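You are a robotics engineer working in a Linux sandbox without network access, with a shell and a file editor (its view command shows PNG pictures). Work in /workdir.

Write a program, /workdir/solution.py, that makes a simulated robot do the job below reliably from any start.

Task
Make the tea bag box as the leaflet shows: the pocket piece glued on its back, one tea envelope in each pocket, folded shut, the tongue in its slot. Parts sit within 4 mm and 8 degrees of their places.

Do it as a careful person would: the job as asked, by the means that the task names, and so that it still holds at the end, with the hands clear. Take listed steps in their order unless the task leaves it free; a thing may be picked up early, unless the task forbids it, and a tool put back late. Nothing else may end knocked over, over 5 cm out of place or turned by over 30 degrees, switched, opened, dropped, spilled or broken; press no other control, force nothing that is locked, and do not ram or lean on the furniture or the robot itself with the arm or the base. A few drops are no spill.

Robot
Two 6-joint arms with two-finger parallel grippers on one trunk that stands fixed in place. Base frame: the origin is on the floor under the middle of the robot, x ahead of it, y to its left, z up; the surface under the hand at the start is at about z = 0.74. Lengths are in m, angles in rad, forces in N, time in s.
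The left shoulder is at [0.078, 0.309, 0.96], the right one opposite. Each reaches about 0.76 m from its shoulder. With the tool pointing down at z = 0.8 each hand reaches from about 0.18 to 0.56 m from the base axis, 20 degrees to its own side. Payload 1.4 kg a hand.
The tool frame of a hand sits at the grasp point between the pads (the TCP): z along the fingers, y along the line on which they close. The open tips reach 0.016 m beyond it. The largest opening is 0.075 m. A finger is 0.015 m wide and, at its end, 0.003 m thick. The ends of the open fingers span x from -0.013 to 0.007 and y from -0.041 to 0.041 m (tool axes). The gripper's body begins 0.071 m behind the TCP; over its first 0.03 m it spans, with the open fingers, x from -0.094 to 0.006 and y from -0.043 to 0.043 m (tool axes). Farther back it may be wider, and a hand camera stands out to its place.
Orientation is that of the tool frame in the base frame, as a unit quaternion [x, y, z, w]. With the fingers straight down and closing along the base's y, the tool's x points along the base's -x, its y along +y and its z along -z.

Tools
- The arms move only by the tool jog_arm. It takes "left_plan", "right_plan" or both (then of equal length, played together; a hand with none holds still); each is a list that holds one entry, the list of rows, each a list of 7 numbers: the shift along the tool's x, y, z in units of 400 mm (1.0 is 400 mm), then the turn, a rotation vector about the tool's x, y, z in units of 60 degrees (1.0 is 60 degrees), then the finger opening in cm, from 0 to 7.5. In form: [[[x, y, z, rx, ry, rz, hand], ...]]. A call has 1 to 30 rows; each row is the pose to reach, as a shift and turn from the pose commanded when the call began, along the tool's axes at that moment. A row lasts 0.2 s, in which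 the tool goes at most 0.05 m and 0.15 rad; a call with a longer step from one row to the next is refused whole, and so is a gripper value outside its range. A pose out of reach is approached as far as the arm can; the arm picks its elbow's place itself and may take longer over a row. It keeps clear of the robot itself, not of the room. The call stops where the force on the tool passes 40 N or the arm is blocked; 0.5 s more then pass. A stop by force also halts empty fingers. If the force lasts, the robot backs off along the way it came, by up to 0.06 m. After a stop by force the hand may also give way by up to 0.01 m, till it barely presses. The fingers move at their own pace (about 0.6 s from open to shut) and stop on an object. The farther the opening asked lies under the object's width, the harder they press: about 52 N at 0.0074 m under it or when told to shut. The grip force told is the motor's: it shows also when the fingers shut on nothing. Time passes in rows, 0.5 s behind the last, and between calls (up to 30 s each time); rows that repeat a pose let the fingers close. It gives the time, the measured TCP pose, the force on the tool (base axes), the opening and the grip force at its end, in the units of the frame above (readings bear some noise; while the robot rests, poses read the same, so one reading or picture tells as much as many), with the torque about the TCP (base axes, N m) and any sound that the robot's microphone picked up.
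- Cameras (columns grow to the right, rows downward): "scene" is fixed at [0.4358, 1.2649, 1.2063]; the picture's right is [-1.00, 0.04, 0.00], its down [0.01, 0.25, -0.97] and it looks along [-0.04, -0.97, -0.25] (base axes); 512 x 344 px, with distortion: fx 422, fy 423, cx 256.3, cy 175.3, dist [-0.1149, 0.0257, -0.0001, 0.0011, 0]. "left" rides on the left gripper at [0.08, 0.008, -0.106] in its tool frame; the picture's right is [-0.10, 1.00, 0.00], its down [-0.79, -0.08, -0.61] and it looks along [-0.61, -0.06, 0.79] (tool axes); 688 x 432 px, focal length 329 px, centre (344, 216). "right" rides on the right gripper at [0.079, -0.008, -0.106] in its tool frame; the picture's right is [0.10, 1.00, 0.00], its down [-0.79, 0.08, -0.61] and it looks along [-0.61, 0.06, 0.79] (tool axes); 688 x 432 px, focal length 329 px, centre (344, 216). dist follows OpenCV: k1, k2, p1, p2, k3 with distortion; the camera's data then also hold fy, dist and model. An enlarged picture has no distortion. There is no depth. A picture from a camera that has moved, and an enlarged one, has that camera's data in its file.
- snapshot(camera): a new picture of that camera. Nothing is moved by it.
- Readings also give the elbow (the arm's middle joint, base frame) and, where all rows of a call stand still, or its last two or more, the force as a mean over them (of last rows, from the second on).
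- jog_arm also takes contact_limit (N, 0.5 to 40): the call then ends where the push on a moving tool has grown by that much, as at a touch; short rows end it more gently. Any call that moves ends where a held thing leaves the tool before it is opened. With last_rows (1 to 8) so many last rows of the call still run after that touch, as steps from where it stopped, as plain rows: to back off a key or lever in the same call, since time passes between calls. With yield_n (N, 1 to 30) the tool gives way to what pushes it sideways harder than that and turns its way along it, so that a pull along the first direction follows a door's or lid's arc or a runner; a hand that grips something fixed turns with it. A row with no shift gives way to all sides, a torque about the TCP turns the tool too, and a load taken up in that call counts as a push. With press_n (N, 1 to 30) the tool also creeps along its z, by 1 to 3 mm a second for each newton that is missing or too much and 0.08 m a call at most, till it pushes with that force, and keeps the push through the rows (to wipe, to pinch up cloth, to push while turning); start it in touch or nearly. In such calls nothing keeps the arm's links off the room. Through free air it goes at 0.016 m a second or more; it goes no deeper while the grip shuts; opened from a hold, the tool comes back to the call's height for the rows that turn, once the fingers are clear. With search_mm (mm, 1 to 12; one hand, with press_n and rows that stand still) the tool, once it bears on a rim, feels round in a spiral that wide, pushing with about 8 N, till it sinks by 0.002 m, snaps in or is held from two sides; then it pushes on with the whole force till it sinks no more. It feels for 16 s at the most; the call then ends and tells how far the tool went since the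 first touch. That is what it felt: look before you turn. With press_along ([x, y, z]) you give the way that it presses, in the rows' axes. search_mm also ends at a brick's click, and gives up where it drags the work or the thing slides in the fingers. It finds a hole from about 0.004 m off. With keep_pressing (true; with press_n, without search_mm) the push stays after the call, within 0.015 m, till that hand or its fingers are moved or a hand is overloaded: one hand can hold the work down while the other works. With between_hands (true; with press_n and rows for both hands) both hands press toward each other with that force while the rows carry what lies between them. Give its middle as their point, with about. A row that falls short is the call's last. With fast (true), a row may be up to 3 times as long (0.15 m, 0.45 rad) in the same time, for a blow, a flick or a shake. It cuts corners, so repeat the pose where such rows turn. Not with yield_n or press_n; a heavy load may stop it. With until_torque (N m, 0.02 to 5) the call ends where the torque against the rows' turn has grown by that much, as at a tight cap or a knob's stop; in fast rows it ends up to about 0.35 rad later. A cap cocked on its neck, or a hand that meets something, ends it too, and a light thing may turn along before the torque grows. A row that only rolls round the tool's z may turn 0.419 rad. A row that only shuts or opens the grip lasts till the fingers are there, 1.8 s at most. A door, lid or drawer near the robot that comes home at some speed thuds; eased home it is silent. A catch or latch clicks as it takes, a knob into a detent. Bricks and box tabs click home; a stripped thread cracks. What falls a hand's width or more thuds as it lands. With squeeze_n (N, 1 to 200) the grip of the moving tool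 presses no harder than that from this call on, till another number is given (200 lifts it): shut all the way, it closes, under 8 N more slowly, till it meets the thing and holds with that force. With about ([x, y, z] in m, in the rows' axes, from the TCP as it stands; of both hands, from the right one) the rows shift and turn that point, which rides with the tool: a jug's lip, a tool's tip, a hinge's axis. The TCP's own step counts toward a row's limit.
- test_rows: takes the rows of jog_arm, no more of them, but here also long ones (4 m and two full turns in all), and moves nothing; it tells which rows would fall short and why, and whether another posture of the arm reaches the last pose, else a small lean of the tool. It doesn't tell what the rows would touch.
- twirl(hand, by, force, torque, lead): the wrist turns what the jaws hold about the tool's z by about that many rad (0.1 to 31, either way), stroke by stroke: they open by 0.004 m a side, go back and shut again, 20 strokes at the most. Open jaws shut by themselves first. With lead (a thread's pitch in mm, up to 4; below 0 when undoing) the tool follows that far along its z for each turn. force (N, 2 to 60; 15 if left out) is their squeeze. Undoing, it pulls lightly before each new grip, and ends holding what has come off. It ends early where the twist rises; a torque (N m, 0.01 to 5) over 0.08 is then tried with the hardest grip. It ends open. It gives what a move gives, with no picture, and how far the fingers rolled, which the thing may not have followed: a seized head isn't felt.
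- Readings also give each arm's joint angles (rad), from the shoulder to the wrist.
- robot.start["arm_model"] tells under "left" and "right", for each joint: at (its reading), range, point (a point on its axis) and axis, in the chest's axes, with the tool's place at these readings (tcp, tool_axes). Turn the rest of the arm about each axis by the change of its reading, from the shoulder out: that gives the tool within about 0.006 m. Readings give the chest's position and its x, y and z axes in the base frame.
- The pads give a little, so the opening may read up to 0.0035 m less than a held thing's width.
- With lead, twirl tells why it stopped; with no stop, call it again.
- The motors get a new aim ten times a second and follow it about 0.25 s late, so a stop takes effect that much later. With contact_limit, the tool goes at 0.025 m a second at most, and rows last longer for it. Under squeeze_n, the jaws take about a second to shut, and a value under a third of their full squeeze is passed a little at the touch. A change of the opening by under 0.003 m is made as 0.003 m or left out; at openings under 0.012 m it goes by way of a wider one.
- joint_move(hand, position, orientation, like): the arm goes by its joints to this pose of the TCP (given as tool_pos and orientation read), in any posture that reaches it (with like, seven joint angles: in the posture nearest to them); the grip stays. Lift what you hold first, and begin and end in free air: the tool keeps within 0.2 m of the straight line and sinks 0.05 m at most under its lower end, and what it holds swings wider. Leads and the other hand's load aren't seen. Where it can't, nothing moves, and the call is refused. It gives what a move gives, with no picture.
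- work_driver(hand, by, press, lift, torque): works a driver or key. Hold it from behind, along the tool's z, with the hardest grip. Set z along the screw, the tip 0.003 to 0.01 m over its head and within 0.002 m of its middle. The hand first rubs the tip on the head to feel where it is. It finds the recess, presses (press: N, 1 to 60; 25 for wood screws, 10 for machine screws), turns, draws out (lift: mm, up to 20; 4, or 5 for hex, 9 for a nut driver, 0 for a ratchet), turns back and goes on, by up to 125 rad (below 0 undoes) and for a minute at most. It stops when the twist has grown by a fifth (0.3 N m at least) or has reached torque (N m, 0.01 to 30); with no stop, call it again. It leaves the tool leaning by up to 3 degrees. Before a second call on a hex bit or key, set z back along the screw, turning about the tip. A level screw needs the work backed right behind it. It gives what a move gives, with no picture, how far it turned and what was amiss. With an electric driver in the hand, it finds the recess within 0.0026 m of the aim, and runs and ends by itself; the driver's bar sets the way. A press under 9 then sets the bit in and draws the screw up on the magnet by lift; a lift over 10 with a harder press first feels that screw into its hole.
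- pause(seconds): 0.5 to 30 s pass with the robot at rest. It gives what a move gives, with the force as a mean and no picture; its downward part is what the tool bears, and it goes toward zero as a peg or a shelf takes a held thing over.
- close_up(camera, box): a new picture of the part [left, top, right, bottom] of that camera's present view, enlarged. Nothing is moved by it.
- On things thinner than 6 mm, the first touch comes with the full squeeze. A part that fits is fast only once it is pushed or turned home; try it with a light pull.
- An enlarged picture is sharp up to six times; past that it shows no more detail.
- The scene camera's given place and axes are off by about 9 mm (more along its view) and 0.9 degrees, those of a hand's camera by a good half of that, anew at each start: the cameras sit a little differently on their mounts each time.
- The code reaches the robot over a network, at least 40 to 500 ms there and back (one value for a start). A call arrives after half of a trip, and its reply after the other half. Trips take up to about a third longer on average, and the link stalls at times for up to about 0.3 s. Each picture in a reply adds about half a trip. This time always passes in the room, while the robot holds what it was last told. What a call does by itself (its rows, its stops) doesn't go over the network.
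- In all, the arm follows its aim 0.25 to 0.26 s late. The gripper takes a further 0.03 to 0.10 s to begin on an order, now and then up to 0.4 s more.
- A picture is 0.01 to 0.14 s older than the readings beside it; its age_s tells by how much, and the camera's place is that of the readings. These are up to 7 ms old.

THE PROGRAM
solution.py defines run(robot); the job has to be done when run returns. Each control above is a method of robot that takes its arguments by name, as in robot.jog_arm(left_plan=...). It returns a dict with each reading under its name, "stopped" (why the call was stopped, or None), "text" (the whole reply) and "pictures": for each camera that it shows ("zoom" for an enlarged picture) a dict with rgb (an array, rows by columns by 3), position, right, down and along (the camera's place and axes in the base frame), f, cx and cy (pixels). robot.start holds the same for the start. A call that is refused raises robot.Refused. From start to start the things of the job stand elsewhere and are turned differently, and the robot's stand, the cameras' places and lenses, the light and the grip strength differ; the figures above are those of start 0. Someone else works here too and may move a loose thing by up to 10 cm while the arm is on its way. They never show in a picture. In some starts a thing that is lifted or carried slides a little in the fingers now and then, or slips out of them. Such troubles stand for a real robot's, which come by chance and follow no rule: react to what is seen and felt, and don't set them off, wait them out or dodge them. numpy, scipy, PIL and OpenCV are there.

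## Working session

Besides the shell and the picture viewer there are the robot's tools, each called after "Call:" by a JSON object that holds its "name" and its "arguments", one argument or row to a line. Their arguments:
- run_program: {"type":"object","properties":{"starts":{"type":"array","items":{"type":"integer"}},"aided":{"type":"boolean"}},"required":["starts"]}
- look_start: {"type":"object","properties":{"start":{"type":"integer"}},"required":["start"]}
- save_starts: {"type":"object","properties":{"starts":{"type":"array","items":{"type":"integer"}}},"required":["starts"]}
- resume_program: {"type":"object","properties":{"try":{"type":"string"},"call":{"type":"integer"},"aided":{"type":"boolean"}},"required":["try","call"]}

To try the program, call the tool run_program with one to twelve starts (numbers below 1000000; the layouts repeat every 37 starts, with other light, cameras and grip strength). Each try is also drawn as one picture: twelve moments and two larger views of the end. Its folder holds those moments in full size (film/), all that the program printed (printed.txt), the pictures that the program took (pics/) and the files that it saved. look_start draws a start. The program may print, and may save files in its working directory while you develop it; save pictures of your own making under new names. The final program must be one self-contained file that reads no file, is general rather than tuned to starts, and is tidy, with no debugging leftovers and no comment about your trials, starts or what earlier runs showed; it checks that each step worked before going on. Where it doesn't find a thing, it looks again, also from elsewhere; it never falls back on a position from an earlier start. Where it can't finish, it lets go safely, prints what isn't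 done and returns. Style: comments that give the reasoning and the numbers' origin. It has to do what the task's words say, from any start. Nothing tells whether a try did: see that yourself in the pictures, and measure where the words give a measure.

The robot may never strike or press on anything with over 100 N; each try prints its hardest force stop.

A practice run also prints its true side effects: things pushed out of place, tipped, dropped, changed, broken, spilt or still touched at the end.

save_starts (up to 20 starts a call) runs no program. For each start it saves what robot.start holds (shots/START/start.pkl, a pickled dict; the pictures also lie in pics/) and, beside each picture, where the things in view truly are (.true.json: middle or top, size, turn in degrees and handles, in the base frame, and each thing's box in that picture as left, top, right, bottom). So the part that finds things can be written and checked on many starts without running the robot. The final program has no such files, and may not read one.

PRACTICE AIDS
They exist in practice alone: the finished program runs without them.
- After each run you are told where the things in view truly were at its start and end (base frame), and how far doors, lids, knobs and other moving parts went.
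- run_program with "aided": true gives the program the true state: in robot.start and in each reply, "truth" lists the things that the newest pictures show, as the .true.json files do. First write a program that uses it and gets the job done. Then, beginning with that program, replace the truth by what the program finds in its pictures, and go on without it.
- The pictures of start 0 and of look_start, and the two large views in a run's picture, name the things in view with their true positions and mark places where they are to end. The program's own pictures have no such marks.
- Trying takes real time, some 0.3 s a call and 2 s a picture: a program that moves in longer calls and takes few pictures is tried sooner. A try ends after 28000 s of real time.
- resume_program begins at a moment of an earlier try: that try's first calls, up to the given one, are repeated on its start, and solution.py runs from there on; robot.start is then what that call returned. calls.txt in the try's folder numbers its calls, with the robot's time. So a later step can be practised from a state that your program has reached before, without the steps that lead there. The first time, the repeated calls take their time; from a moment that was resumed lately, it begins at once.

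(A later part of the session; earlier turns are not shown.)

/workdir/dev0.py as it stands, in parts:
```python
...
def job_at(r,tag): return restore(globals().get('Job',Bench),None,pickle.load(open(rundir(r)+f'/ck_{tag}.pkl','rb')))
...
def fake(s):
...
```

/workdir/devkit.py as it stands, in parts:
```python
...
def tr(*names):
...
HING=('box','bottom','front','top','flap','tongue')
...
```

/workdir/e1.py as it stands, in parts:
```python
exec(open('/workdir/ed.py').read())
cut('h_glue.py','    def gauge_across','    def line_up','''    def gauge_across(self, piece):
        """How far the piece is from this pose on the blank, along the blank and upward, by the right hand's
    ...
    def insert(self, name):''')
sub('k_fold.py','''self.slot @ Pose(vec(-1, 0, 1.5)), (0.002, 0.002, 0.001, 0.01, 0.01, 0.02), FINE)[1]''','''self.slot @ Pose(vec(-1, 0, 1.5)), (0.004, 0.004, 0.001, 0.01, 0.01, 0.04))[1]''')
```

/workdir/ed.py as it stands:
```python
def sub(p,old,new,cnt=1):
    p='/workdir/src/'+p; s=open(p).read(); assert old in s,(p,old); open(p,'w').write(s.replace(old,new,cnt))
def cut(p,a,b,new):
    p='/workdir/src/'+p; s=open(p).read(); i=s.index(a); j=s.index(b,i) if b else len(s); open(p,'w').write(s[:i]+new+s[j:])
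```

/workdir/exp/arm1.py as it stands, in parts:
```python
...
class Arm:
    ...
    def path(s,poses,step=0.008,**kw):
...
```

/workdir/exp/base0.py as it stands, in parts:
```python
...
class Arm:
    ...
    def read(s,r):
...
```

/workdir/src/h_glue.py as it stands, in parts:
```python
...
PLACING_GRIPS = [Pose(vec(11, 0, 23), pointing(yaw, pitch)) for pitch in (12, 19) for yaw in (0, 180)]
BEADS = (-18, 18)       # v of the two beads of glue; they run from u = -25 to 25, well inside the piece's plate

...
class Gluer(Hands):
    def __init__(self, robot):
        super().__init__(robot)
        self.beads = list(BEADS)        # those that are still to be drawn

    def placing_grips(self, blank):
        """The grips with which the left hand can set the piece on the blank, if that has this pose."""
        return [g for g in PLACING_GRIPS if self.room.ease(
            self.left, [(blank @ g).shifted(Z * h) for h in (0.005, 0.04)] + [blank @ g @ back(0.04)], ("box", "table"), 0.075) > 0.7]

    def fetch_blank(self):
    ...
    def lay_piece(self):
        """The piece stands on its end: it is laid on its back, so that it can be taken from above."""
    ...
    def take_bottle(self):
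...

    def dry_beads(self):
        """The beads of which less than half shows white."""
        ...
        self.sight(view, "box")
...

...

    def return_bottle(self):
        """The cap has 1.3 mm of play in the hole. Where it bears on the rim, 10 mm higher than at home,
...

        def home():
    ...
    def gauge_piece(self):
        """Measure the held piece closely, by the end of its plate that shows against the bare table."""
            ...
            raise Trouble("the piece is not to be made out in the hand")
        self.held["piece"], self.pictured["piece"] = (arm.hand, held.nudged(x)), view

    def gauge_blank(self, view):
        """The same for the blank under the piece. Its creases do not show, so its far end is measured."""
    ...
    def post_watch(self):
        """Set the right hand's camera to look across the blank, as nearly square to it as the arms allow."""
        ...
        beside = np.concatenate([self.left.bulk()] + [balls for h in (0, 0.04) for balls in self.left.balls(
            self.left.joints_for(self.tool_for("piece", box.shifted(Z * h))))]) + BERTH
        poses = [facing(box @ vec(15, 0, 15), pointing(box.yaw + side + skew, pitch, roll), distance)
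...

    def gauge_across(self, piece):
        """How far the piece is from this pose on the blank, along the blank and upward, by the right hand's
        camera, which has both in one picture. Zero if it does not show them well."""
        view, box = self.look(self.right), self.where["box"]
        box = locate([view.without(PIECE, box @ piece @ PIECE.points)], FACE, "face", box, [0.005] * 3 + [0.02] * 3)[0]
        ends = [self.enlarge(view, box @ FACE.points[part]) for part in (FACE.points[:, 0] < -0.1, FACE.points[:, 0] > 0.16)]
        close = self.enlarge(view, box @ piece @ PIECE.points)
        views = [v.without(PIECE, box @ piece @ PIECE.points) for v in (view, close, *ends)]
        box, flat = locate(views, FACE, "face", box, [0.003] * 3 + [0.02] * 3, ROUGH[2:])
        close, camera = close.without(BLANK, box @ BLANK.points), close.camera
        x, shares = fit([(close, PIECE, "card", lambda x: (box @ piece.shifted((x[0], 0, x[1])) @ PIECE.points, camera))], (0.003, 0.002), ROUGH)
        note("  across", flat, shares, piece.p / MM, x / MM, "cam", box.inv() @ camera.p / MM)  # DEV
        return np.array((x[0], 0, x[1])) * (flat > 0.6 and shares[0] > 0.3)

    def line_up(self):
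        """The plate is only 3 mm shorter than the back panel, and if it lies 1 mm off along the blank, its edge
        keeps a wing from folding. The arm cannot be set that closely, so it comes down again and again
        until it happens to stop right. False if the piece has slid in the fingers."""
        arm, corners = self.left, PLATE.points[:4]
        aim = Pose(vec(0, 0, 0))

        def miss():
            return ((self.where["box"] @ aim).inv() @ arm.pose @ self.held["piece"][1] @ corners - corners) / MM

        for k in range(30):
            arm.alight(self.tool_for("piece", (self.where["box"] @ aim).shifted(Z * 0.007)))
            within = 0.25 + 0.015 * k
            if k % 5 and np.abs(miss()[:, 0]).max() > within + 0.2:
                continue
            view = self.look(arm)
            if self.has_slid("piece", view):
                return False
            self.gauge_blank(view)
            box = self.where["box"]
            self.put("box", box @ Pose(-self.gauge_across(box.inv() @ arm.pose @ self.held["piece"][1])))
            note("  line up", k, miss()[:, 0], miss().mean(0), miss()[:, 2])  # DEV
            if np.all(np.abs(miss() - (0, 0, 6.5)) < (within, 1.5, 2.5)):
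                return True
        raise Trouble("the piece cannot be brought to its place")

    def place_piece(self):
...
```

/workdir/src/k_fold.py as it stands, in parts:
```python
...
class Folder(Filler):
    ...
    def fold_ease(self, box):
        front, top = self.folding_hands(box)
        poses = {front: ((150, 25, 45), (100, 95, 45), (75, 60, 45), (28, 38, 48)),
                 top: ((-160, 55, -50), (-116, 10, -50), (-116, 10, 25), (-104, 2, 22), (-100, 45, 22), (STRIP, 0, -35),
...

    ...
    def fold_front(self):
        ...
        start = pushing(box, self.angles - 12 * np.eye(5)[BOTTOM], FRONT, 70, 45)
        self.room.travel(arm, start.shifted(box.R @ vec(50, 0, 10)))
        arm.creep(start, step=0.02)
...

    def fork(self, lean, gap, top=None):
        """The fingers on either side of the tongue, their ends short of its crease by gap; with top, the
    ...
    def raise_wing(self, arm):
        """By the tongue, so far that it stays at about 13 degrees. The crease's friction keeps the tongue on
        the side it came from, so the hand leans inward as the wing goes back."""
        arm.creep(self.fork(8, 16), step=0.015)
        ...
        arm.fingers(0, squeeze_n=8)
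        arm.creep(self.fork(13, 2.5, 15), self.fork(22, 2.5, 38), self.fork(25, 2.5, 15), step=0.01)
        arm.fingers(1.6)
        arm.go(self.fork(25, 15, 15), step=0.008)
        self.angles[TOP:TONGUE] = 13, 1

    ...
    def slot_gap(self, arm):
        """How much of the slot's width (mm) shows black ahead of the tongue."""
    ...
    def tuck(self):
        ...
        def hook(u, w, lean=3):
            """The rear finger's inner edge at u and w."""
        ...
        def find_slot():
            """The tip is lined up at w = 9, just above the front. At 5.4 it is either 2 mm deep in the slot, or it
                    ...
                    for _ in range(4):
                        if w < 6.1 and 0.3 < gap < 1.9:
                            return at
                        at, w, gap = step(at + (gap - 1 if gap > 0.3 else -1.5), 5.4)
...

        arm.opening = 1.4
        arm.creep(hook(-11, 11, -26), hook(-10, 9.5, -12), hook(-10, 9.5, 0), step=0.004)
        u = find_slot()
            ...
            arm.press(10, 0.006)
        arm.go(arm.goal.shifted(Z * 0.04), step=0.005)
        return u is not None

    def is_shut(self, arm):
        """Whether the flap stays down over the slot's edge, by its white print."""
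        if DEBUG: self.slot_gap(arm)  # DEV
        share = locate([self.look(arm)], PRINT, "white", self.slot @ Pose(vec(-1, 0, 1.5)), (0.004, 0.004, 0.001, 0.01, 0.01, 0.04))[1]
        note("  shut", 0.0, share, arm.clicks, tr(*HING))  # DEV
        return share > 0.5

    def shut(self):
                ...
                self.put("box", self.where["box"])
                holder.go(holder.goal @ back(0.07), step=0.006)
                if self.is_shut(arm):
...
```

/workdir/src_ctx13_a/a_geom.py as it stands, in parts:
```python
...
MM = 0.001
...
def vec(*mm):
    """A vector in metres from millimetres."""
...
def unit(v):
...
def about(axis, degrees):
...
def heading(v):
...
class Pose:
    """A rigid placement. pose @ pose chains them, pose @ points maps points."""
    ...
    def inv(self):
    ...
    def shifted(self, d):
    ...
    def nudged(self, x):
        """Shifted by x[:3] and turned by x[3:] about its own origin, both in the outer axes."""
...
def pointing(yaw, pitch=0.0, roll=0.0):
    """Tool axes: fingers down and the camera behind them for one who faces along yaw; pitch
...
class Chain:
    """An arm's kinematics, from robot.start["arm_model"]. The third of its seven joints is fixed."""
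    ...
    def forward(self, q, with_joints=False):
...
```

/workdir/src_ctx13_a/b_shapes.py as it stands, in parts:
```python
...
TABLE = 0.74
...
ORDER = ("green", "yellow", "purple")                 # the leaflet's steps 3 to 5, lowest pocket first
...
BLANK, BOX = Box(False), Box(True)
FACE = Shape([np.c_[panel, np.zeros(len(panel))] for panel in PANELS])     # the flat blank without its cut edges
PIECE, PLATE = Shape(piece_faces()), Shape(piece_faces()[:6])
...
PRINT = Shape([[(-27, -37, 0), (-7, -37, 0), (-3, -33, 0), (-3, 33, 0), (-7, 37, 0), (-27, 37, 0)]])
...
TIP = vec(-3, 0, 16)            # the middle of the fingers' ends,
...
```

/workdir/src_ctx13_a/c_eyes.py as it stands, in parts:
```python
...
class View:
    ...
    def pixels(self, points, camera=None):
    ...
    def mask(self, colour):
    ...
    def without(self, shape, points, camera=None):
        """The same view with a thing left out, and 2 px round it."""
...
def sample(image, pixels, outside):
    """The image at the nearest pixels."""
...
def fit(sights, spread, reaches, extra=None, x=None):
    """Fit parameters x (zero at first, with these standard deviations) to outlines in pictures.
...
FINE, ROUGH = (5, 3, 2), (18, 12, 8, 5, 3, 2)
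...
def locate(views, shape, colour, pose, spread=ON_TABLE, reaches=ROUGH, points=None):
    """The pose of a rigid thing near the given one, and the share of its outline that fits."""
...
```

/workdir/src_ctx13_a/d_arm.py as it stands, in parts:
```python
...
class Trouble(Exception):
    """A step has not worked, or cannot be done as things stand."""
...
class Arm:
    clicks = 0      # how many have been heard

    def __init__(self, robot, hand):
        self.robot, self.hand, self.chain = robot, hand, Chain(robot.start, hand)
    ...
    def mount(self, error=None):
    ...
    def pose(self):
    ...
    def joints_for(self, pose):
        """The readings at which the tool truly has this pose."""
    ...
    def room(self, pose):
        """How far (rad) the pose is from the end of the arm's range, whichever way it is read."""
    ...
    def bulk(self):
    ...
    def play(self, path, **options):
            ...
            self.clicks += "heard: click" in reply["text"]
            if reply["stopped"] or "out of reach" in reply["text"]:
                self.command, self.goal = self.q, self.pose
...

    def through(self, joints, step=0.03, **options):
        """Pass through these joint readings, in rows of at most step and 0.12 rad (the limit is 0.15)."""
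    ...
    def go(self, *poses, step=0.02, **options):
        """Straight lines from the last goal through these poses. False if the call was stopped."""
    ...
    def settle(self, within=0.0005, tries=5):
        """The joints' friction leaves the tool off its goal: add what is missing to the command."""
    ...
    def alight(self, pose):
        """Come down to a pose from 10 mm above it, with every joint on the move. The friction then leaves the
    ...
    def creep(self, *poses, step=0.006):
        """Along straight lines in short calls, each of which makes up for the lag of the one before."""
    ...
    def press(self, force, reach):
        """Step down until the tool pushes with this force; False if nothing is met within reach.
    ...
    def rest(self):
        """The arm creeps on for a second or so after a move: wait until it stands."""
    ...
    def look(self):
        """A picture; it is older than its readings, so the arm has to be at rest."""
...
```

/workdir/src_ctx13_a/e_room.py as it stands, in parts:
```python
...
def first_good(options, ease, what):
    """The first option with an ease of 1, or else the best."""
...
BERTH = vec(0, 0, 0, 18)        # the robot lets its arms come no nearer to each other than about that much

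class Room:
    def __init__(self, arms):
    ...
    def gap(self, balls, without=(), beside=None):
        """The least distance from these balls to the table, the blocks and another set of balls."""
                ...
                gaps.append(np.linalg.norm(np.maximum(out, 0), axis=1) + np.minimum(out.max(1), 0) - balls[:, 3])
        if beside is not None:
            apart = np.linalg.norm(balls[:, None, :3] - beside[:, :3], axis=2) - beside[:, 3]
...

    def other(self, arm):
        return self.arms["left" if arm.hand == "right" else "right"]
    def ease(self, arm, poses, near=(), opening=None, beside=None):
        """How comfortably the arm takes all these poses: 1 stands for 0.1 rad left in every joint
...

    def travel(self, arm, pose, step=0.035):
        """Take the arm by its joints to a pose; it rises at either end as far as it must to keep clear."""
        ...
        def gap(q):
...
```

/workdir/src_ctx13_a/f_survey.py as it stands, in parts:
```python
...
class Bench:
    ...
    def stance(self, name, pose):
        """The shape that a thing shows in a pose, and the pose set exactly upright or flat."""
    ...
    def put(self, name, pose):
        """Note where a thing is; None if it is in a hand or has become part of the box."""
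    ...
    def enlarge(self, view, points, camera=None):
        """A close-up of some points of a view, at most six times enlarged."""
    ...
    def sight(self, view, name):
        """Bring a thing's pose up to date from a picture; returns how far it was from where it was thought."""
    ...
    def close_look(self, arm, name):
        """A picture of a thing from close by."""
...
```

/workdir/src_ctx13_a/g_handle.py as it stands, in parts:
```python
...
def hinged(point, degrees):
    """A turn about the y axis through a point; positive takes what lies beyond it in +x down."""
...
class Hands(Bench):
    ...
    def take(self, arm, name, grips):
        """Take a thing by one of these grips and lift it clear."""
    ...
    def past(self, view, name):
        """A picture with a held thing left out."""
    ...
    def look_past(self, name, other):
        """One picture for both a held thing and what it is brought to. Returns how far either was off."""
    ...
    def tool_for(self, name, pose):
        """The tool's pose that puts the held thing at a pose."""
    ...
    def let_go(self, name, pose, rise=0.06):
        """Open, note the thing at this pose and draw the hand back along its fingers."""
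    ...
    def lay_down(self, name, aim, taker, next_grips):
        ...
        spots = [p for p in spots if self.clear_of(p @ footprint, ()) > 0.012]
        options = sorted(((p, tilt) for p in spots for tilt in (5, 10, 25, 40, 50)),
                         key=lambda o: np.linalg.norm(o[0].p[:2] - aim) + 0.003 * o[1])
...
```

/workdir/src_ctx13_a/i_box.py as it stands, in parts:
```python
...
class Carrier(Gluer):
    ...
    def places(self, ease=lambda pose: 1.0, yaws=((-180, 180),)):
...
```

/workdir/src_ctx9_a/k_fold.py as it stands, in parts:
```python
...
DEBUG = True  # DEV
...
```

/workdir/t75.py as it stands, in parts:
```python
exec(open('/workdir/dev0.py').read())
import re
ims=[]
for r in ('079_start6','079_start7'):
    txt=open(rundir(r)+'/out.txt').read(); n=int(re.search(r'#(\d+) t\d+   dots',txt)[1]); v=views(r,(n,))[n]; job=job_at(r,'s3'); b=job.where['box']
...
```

```bash
cd /workdir
grep -h ' lay ' runs/079_start7/out.txt | cut -c1-90; cat > e2.py <<'EOF'
exec(open('/workdir/ed.py').read())
# ---- glue without touching
sub('h_glue.py','''BEADS = (-18, 18)       # v of the two beads of glue; they run from u = -25 to 25, well inside the piece's plate''',
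'''# v of the two beads of glue and of some spare ones; they run from u = -25 to 25, well inside the piece's plate.
BEADS = (-18, 18, 0, -28, 28)''')
sub('h_glue.py','''        self.beads = list(BEADS)        # those that are still to be drawn''','''        self.beads, self.spare_beads = list(BEADS[:2]), list(BEADS[2:])       # those that are still to be drawn''')
cut('h_glue.py','    def dry_beads','    def return_bottle','''    def white(self, view, points):
        """The share of these points of the blank at which glue shows."""
        return sample(cv2.dilate(view.mask("white"), np.ones((3, 3), np.uint8)), view.pixels(self.where["box"] @ np.array(points)), 0).mean()

    def count_beads(self):
        view = self.close_look(self.left, "box")
        self.sight(view, "box")
        note("  dots", np.array([self.white(view, [vec(u, v, 1) for u in range(-22, 23, 2)]) for v in BEADS]))  # DEV
        return sum(self.white(view, [vec(u, v, 1) for u in range(-22, 23, 2)]) > 0.5 for v in BEADS)

    def glue(self):
        while True:
            while self.beads:
                if "bottle" not in self.held:
                    self.take_bottle()
                self.draw_bead()
            if "bottle" in self.held:
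                self.return_bottle()
            count = self.count_beads()
            if count >= 2 or not self.spare_beads:
                break
            self.beads = [self.spare_beads.pop(0)]
        if not count:
            raise Trouble("no glue shows on the blank")

    def draw_bead(self):
        """The glue flows where the nozzle is within 4 mm of the card. The nozzle must not press on the card, or the
        blank may stick to the table: so it comes down by steps until a drop shows, and the bead is drawn just below that."""
        arm, v = self.left, self.beads[0]

        def nozzle(u, w):
            return self.tool_for("bottle", Pose(self.where["box"] @ vec(u, v, w), about(Z, ahead)))

        ahead = heading(self.where["box"].p - arm.chain.base)
        for _ in range(4):
            self.room.travel(arm, nozzle(-25, 40))
            if self.look_past("bottle", "box") < 0.01:
                break
        arm.creep(nozzle(-25, 10), step=0.015)
        arm.settle(0.001)
        del self.beads[0]
        heights = [10]
        for w in np.arange(7.5, -5, -1.2):
            arm.creep(nozzle(-25, w))
            view = self.look(arm)
            tip = self.where["box"].inv() @ (arm.pose @ self.held["bottle"][1]).p
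            heights.append(tip[2] / MM)
            drop = self.white(view, [tip * (1, 1, 0) + vec(a, b, 0) for a in range(-5, 6) for b in range(-5, 6)])
            note("  drop", w, heights[-1], drop, arm.force)  # DEV
            if drop > 0.15:
                break
        else:
            raise Trouble("no glue flows")
        w = min(heights[-1], np.mean(heights[-2:]) - 1.6)
        arm.creep(nozzle(-18, w), nozzle(25, w), step=0.008)
        note("  bead", w, arm.force)  # DEV
        arm.go(nozzle(25, 15))

''')
# ---- the piece
cut('h_glue.py','    def gauge_across','','''    def gauge_across(self, piece):
        """The piece's pose on the blank, put right by the right hand's camera, which has both in one picture. It
        shows the very ways in which the piece can slide between the pads: along the blank, up, and tilting."""
        def placed(x):
            return piece.nudged(np.array((x[0], 0, x[1], 0, x[2], 0)))

        def fitted(view, spread, x=None):
            view, camera = view.without(BLANK, box @ BLANK.points), view.camera
            return fit([(view, PIECE, "card", lambda x: (box @ placed(x) @ PIECE.points, camera))], spread, ROUGH, x=x)

        view, box = self.look(self.right), self.where["box"]
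        box = locate([view.without(PIECE, box @ piece @ PIECE.points)], FACE, "face", box, [0.005] * 3 + [0.02] * 3)[0]
        x = fitted(view, (0.005, 0.005, 0.1))[0]
        points = box @ placed(x) @ PIECE.points
        ends = [self.enlarge(view, box @ FACE.points[part]) for part in (FACE.points[:, 0] < -0.1, FACE.points[:, 0] > 0.16)]
        close = self.enlarge(view, points)
        box, flat = locate([v.without(PIECE, points) for v in (view, close, *ends)], FACE, "face", box, [0.003] * 3 + [0.02] * 3, ROUGH[2:])
        x, shares = fitted(close, (0.005, 0.005, 0.1), x)
        note("  across", flat, shares, piece.p / MM, x[:2] / MM, np.degrees(x[2]), "cam", box.inv() @ view.camera.p / MM)  # DEV
        if flat < 0.6 or shares[0] < 0.4:
            raise Trouble("the piece is not to be made out from the side")
        return placed(x)

    def gauge_both(self):
        """The left hand's camera tells how the blank lies crosswise, and the right one's all the rest."""
        arm = self.left
        if not arm.gripping:
            raise Trouble("the piece has slipped out")
        self.gauge_blank(self.look(arm))
        tool = self.where["box"].inv() @ arm.pose
        self.held["piece"] = (arm.hand, tool.inv() @ self.gauge_across(tool @ self.held["piece"][1]))

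    def line_up(self):
        """The plate is only 3 mm shorter than the back panel, and if it lies 1 mm off along the blank, its edge
        keeps a wing from folding. The arm cannot be set that closely, so it comes down again and again
        until it happens to stop right."""
        arm, corners = self.left, PLATE.points[:4]

        def miss():
            return (self.where["box"].inv() @ arm.pose @ self.held["piece"][1] @ corners - corners) / MM

        for k in range(30):
            arm.alight(self.tool_for("piece", self.where["box"].shifted(Z * 0.007)))
            within = 0.25 + 0.015 * k
            if k % 5 == 4 or np.abs(miss()[:, 0]).max() < within + 0.2:
                self.gauge_both()
                note("  line up", k, miss()[:, 0], miss().mean(0), miss()[:, 2])  # DEV
                if np.all(np.abs(miss() - (0, 0, 6.5)) < (within, 1.5, 2.5)):
                    return
        raise Trouble("the piece cannot be brought to its place")

    def place_piece(self):
        arm = self.left
        self.lay_piece()
        self.take(arm, "piece", self.placing_grips(self.where["box"]))
        aside = first_good([arm.goal.shifted(Z * h) for h in (0.06, 0.04, 0.02)],       # above its own shadow
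                           lambda p: self.room.ease(arm, [p]), "raise the piece")
        arm.go(aside, step=0.01)
        self.gauge_piece()
        for _ in range(4):
            self.room.travel(arm, self.tool_for("piece", self.where["box"].shifted(Z * 0.025)))
            if self.sight(self.past(self.look(arm), "piece"), "box") < 0.01:
                break
        self.post_watch()
        self.gauge_both()
        self.line_up()
        # The glue takes hold within seconds of the first touch, however the piece stands then: so the
        # piece is not pushed into it but let go from these few mm, and falls flat.
        aimed = self.where["box"].inv() @ arm.pose @ self.held["piece"][1]; side = (self.held["piece"][1].inv() @ arm.mount().p)[0]  # DEV
        self.let_go("piece", None, 0.04)
        self.glued = True
        self.put("box", self.stance("box", self.where["box"])[1])
        with contextlib.suppress(Trouble): note("PIECE OFFSET aimed", aimed.p / MM, "camera end", side, "dropped", self.gauge_across(Pose(aimed.p * Y, about(Z, aimed.yaw))))  # DEV
''')
sub('h_glue.py','''        """The grips with which the left hand can set the piece on the blank, if that has this pose."""
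        return [g for g in PLACING_GRIPS if self.room.ease(
            self.left, [(blank @ g).shifted(Z * h) for h in (0.005, 0.04)] + [blank @ g @ back(0.04)], ("box", "table"), 0.075) > 0.7]
''','''        """The grips with which the left hand can set the piece on the blank, if that has this pose, and still can
        if the piece turns by 7 degrees between the pads."""
        return [g for g in PLACING_GRIPS if self.room.ease(
            self.left, [(blank @ g @ hinged(TIP, a)).shifted(Z * h) for a in (-7, 7) for h in (0.005, 0.03)] + [blank @ g @ back(0.04)],
            ("box", "table"), 0.075) > 0.3]
''')
sub('h_glue.py',"self.left.joints_for(self.tool_for(\"piece\", box.shifted(Z * h))))]) + BERTH","self.left.joints_for(self.tool_for(\"piece\", box.shifted(Z * h))))]) + vec(0, 0, 0, 35)")
sub('h_glue.py','self.held["piece"], self.pictured["piece"] = (arm.hand, held.nudged(x)), view','self.held["piece"] = (arm.hand, held.nudged(x))')
# ---- travel
cut('e_room.py','BERTH =','class Room','''def apart(balls, others):
    """The least distance between two sets of balls (x, y, z, radius)."""
    return np.min(np.linalg.norm(balls[:, None, :3] - others[:, :3], axis=2) - others[:, 3] - balls[:, 3:])


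''')
cut('e_room.py','        if beside is not None:','    def other','''        return min(np.min(gaps), np.inf if beside is None else apart(balls, beside))

''')
cut('e_room.py','    def travel','','''    def way(self, arm, pose):
        """Joint readings by which the arm gets to a pose. At either end it rises as far as it must to keep clear of
        the room, and swings outward to keep clear of the other arm: the robot may refuse to bring them within 60 mm."""
        beside, ends = self.other(arm).bulk(), (arm.joints_for(arm.goal), arm.joints_for(pose))
        opening, outward = max(arm.width, arm.opening / 100), np.eye(6)[0] * np.sign(arm.chain.base[1]) * arm.chain.signs[0]

        def gaps(q):
            """20 mm is ample for both."""
            balls = np.concatenate(arm.balls(q, opening))
            return np.array([self.gap(balls), 0.02 + (apart(balls, beside) - 0.07) / 4])

        def raised(q, height):
            """Straight up, and as far back toward the arm's base as its reach asks for."""
            at = arm.tool(q)
            for back in (0, 0.03, 0.06, 0.1, 0.15, 0.2):
                above = at.shifted(Z * height + unit((arm.chain.base - at.p) * (1, 1, 0)) * back)
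                if arm.room(above) > 0.02:
                    return arm.joints_for(above)
            return np.clip(q - np.array([0, 3, 0, 0, 0, 0]) * height, *arm.chain.limits.T)

        def exits(q):
            """(cost, stations) for the ways of leaving an end."""
            for height in (0, 0.03, 0.07, 0.12, 0.18):
                stations = [q, raised(q, height)] if height else [q]
                yield height, stations
                yield height + 0.1, stations + [stations[-1] + 0.35 * outward]

        wanted, best = np.minimum(0.02, np.minimum(*map(gaps, ends)) - (0.002, 0.0005)), (-np.inf, None)
        for _, way in sorted(((a + b, out + home[::-1]) for a, out in exits(ends[0]) for b, home in exits(ends[1])), key=lambda entry: entry[0]):
            spare = np.inf
            for q in (a + (b - a) * s for a, b in zip(way, way[1:]) for s in np.linspace(0, 1, int(np.abs(b - a).max() / 0.06) + 3)):
                # Away from the ends a full 20 mm is asked for, since things may not be quite where they seem.
                away = min(np.linalg.norm(arm.chain.forward(q).p - arm.chain.forward(end).p) for end in ends)
                spare = min(spare, *(gaps(q) - np.minimum(0.02, wanted + (max(0, away - 0.02) / 4, 0))))
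                if spare < best[0] + 0.001:
                    break
            else:
                best = (spare, way)
            if best[0] >= 0:
                break
        if best[0] < -0.012:
            raise Trouble(f"no clear way for the {arm.hand} hand")
        return best[1][1:]

    def travel(self, arm, pose, step=0.035):
        """Take the arm by its joints to a pose."""
        for _ in range(3):
            way, arm.trim = self.way(arm, pose), np.zeros(6)
            if arm.through(way, step):
                arm.goal = pose
                return
            if not arm.refused:
                break
        raise Trouble(f"the {arm.hand} hand was stopped on its way")
''')
sub('d_arm.py','''    clicks = 0      # how many have been heard
''','''    clicks = 0          # how many have been heard
    refused = False     # whether the robot cut the last move short to keep clear of itself
''')
sub('d_arm.py','''            if reply["stopped"] or "out of reach" in reply["text"]:''','''            self.refused = "out of reach" in reply["text"]
            if reply["stopped"] or self.refused:''')
# ---- laying, folding
sub('g_handle.py','(5, 10, 25, 40, 50)','(5, 10, 25, 40, 50, 58, 66)')
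sub('k_fold.py','{front: ((150, 25, 45),','{front: ((195, 32, 45), (150, 25, 45),')
sub('k_fold.py','vec(50, 0, 10)','vec(42, 0, 10)')
sub('k_fold.py','''the side it came from, so the hand leans inward as the wing goes back."""''','''the side it came from, so it is turned to a right angle again as the wing goes back."""''')
sub('k_fold.py','self.fork(25, 2.5, 15), step','self.fork(18, 2.5, 15), step')
sub('k_fold.py','arm.go(self.fork(25, 15, 15)','arm.go(self.fork(18, 15, 15)')
sub('k_fold.py','''                        if w < 6.1 and 0.3 < gap < 1.9:
                            return at''','''                        if w < 6.1 and 0.3 < gap < (1.9 if arm.clicks == clicks else 3):
                            return at''')
cut('k_fold.py','        arm.opening = 1.4\n','        arm.go(arm.goal.shifted(Z * 0.04)','''        arm.opening, clicks = 1.4, arm.clicks
        arm.creep(hook(-11, 11, -26), hook(-10, 9.5, -12), hook(-10, 9.5, 0), step=0.004)
        u = find_slot()
        # The flap is taken down, and forward until the tongue stands upright, but no farther than to the click.
        for du, w in () if u is None else ((0.5, 4.4), (1, 3.4), (2.5, 3.4), (4, 3.2), (5.5, 3), (7, 3)):
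            if arm.clicks > clicks:
                break
            arm.creep(hook(u + du, w))
            if DEBUG: self.robot.snapshot(camera=arm.hand); note("  home", du, w, self.slot.inv() @ arm.pose @ TIP / MM, tr(*HING))  # DEV
        if u is not None:
            arm.press(4 if arm.clicks > clicks else 10, 0.006)
''')
cut('k_fold.py','        share = locate([self.look(arm)], PRINT','        note("  shut"','''        view = self.look(arm)
        share = max(locate([view], PRINT, "white", self.slot @ Pose(vec(u, 0, 1.5)), (0.004, 0.004, 0.001, 0.01, 0.01, 0.04))[1]
                    for u in (-12, -6, 0, 6, 12))       # the light box follows the fingers a little as they let go
''')
sub('k_fold.py','holder.go(holder.goal @ back(0.07), step=0.006)','holder.go(holder.goal.shifted(Z * 0.012), holder.goal.shifted(Z * 0.012) @ back(0.06), step=0.006)')
sub('k_fold.py','        if DEBUG: self.slot_gap(arm)  # DEV\n','')
sub('k_fold.py','            if DEBUG: self.robot.snapshot(camera=arm.hand); note("  home"','            if 1: self.robot.snapshot(camera=arm.hand); note("  home"')
EOF
python3 e2.py && cat > t76.py <<'EOF'
exec(open('/workdir/dev0.py').read())
import time
def note(*a): pass
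job=job_at('079_start6','s4'); t=time.time(); arm=job.right
w=job.room.way(arm,Pose((0.27,-0.33, 0.98), pointing(0, 10))); print(time.time()-t, arm.q, np.array(w))
w=[arm.q]+w; print([round(apart(np.concatenate(arm.balls(a+(b-a)*s)),job.left.bulk())/MM) for a,b in zip(w,w[1:]) for s in np.linspace(0,1,6)])
for s in range(20):
    job=fake(s); box=job.where['box']
    g=job.placing_grips(box); o=''
    if g:
        job.put('piece',None); job.held['piece']=('left',g[0].inv())
        job.left.q=job.left.joints_for(box.shifted(Z*.02)@g[0]); job.left.width=.0676; got=[]
        job.room.travel=lambda arm,p: got.append(p)
        job.post_watch(); c=box.inv()@(got[0]@job.right.mount()).p/MM; o=round(np.degrees(np.arctan2(c[0]-15,abs(c[1]))))
    job.put('piece',None); job.glued=True; job.angles[:]=24,0,12,1,0
    for n in ORDER: job.put(n,None)
    P=job.places(job.fold_ease, [(55, 125), (-125, -55)])
    print(s,[PLACING_GRIPS.index(x) for x in g],'skew',o,'fold',len(P),P and (round(float(job.fold_ease(P[0])),2),np.round(P[0].p[:2]/MM),round(P[0].yaw)))
EOF
python3 t76.py
```

```text
#134 t217   ease lay the piece down 1.5699
#134 t217   lay ([343.9 112.7 740. ] mm, [ 0.   0.  49.5] deg) 40
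#142 t234 DONE lay the pocket piece ready box=[365. -49. 741.]/-110.0/0 piece=[344. 108. 7
#361 t482   ease lay the green down 1.1506
#361 t482   lay ([420.  -44.7 742.5] mm, [  0.    0.  108.1] deg) 50
#451 t586   ease lay the yellow down 0.5374
#451 t586   lay ([427.9 -84.5 742.5] mm, [ 0.   0.  88.8] deg) 50
#550 t700   ease lay the purple down 0.7602
#550 t700   lay ([ 425.3 -169.   742.5] mm, [  0.    0.  102.1] deg) 50
0.131119966506958 [1.14 0.16 1.96 0.57 2.11 1.53] [[-0.13 -0.22  2.    1.15  1.52 -0.1 ]]
[53, 67, 61, 121, 189, 249]
0 [0, 2] skew 2 fold 258 (1.5, array([307.,  95.]), 87)
1 [1, 3] skew -1 fold 210 (1.68, array([312.,  63.]), 94)
2 [0, 1, 2, 3] skew 40 fold 165 (1.46, array([296.,  65.]), 90)
3 [1, 3] skew -28 fold 176 (1.48, array([426.,  68.]), -86)
4 [0, 2] skew -25 fold 119 (1.43, array([411., 131.]), -75)
5 [1, 3] skew 26 fold 166 (1.46, array([349.,  39.]), -96)
6 [3] skew 37 fold 355 (1.56, array([312.,  82.]), 94)
7 [1, 3] skew -1 fold 28 (0.99, array([351., -47.]), -78)
8 [0, 2] skew 1 fold 33 (1.49, array([363.,   7.]), 106)
9 [3] skew 38 fold 202 (1.61, array([372., -54.]), 108)
10 [2] skew 2 fold 337 (1.52, array([291.,  68.]), 90)
11 [1, 3] skew -28 fold 21 (0.86, array([343.,  -6.]), 103)
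12 [1, 3] skew -29 fold 3 (0.69, array([280., 131.]), 90)
13 [0, 1, 2] skew -25 fold 84 (1.24, array([289.,  22.]), 89)
14 [1, 3] skew -2 fold 223 (1.46, array([425.,  77.]), -80)
15 [1, 3] skew -2 fold 241 (1.52, array([311.,  86.]), 94)
16 [] skew  fold 284 (1.57, array([426., -52.]), 102)
17 [0, 2] skew 29 fold 198 (1.52, array([377.,  16.]), 108)
18 [0, 2] skew -25 fold 51 (1.52, array([373.,   5.]), -94)
19 [0, 2] skew -26 fold 15 (1.03, array([327., 146.]), -81)
```

```bash
cd /workdir && cat > t77.py <<'EOF'
exec(open('/workdir/dev0.py').read())
import re
names=['b0','b1','b2','b3','b4','b5','m115','m145','m175','cam','c50','c20','wr5','wr4','f25','f50','f75','elbow']+['F%d'%i for i in range(14)]
for d in sorted(glob.glob('/workdir/runs/07[3-9]*')):
    if not os.path.exists(d+'/log.pkl'): continue
    lg=pickle.load(open(d+'/log.pkl','rb')); txt=open(d+'/out.txt').read(); ref={int(m[1]):m[2] for m in re.finditer(r'#(\d+) t\d+    !! .*(row \d+: the arm would meet the other[^)]*)',txt)}
    A={}
    for h in('left','right'):
        a=A[h]=Arm.__new__(Arm); a.hand=h; a.chain=Chain(lg['model'],h); a.error=np.zeros(20); a.load=np.zeros((0,3))
    best={}
    for n,name,kw,r in lg['log']:
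        if 'left_tool_pos' not in r: continue
        for a in A.values(): a.note(r)
        a,b=A['left'].bulk(),A['right'].bulk(); D=np.linalg.norm(a[:,None,:3]-b[:,:3],axis=2)-a[:,None,3]-b[:,3]; i,j=np.unravel_index(D.argmin(),D.shape)
        if n in ref:
            print(d[-10:],n,ref[n],[(names[i],names[j],round(D[i,j]/MM)) for i,j in zip(*np.unravel_index(np.argsort(D,None)[:4],D.shape))], 'tcp',np.round(A['left'].chain.forward(A['left'].q).p/MM),np.round(A['right'].chain.forward(A['right'].q).p/MM))
        k=(names[i][0],names[j][0]); best[k]=min(best.get(k,(1e9,)),(round(D[i,j]/MM),n))
    print('   ',d[-10:],{''.join(k):v for k,v in best.items() if v[0]<60})
EOF
python3 t77.py
```

```text
    073_start2 {'FF': (19, 917), 'bF': (28, 955), 'Fb': (56, 809), 'bb': (9, 952), 'bw': (38, 845)}
    073_start3 {'FF': (25, 1114), 'bb': (15, 1144), 'bw': (35, 1055)}
073_start4 446 row 5: the arm would meet the other arm; short by 0.005 m and 0.0 rad [('F11', 'wr5', 18), ('F13', 'wr5', 26), ('F9', 'wr5', 29), ('F10', 'wr5', 31)] tcp [293. 174. 982.] [338.  81. 813.]
    073_start4 {'Fb': (-2, 509), 'Fw': (18, 446), 'FF': (-10, 532), 'cw': (4, 520)}
    073_start5 {'Fw': (23, 463)}
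    073_start6 {'Fb': (37, 1294), 'FF': (23, 1163), 'bF': (9, 1225), 'bb': (-5, 1221), 'bw': (38, 1095)}
    073_start7 {}
074_start6 207 row 21: the arm would meet the other arm; short by 0.014 m and 0.017 rad [('f25', 'F6', 23), ('f50', 'wr5', 30), ('f25', 'b1', 32), ('cam', 'F9', 36)] tcp [503.  25. 789.] [366.  26. 888.]
    074_start6 {'fF': (23, 207)}
    075_start6 {'wF': (57, 240)}
    076_start6 {'FF': (40, 265), 'Fw': (50, 269)}
    077_start6 {}
    078_start6 {}
    079_start3 {'FF': (48, 673)}
    079_start4 {'Fw': (35, 15), 'FF': (10, 1000), 'bF': (38, 897), 'wb': (25, 938), 'bb': (-10, 1018)}
    079_start5 {}
079_start6 379 row 1: the arm would meet the other arm; short by 0.036 m and 0.07 rad [('f75', 'F6', 47), ('f50', 'F6', 52), ('f75', 'F4', 56), ('f75', 'b1', 60)] tcp [498.  22. 807.] [273.  48. 926.]
079_start6 383 row 2: the arm would meet the other arm; short by 0.008 m and 0.0 rad [('f75', 'F6', 48), ('f50', 'F6', 53), ('f75', 'F4', 56), ('f75', 'b1', 60)] tcp [498.  22. 807.] [273.  48. 926.]
    079_start6 {'fF': (43, 322)}
    079_start7 {'FF': (22, 967), 'wF': (50, 288), 'bb': (3, 1044), 'wb': (32, 905)}
    079_start8 {}
```

```bash
cd /workdir && cat > e3.py <<'EOF'
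exec(open('/workdir/ed.py').read())
cut('e_room.py','def apart','class Room','''def apart(balls, others):
    """The distances between two sets of balls (x, y, z, radius)."""
    return np.linalg.norm(balls[:, None, :3] - others[:, :3], axis=2) - others[:, 3] - balls[:, 3:]


''')
sub('e_room.py','else apart(balls, beside))','else apart(balls, beside).min())')
sub('e_room.py','(apart(balls, beside) - 0.07)','(apart(balls, beside).min() - 0.07)')
cut('e_room.py','    def travel','','''    def give_way(self, arm):
        """Move 30 mm straight away from the other arm, but not downward."""
        own, other = arm.bulk(), self.other(arm).bulk()
        i, j = np.unravel_index(apart(own, other).argmin(), (len(own), len(other)))
        away = arm.goal.shifted(0.03 * unit(np.maximum((own[i] - other[j])[:3], (-1, -1, 0))))
        return self.ease(arm, [away]) > 0 and arm.go(away)

    def travel(self, arm, pose, step=0.035):
        """Take the arm by its joints to a pose."""
        for _ in range(4):
            way, arm.trim = self.way(arm, pose), np.zeros(6)
            if arm.through(way, step):
                arm.goal = pose
                return
            if not (arm.refused and self.give_way(arm)):
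                break
        raise Trouble(f"the {arm.hand} hand was stopped on its way")
''')
EOF
python3 e3.py && python3 build.py m1.py
```

```text
(no output)
```

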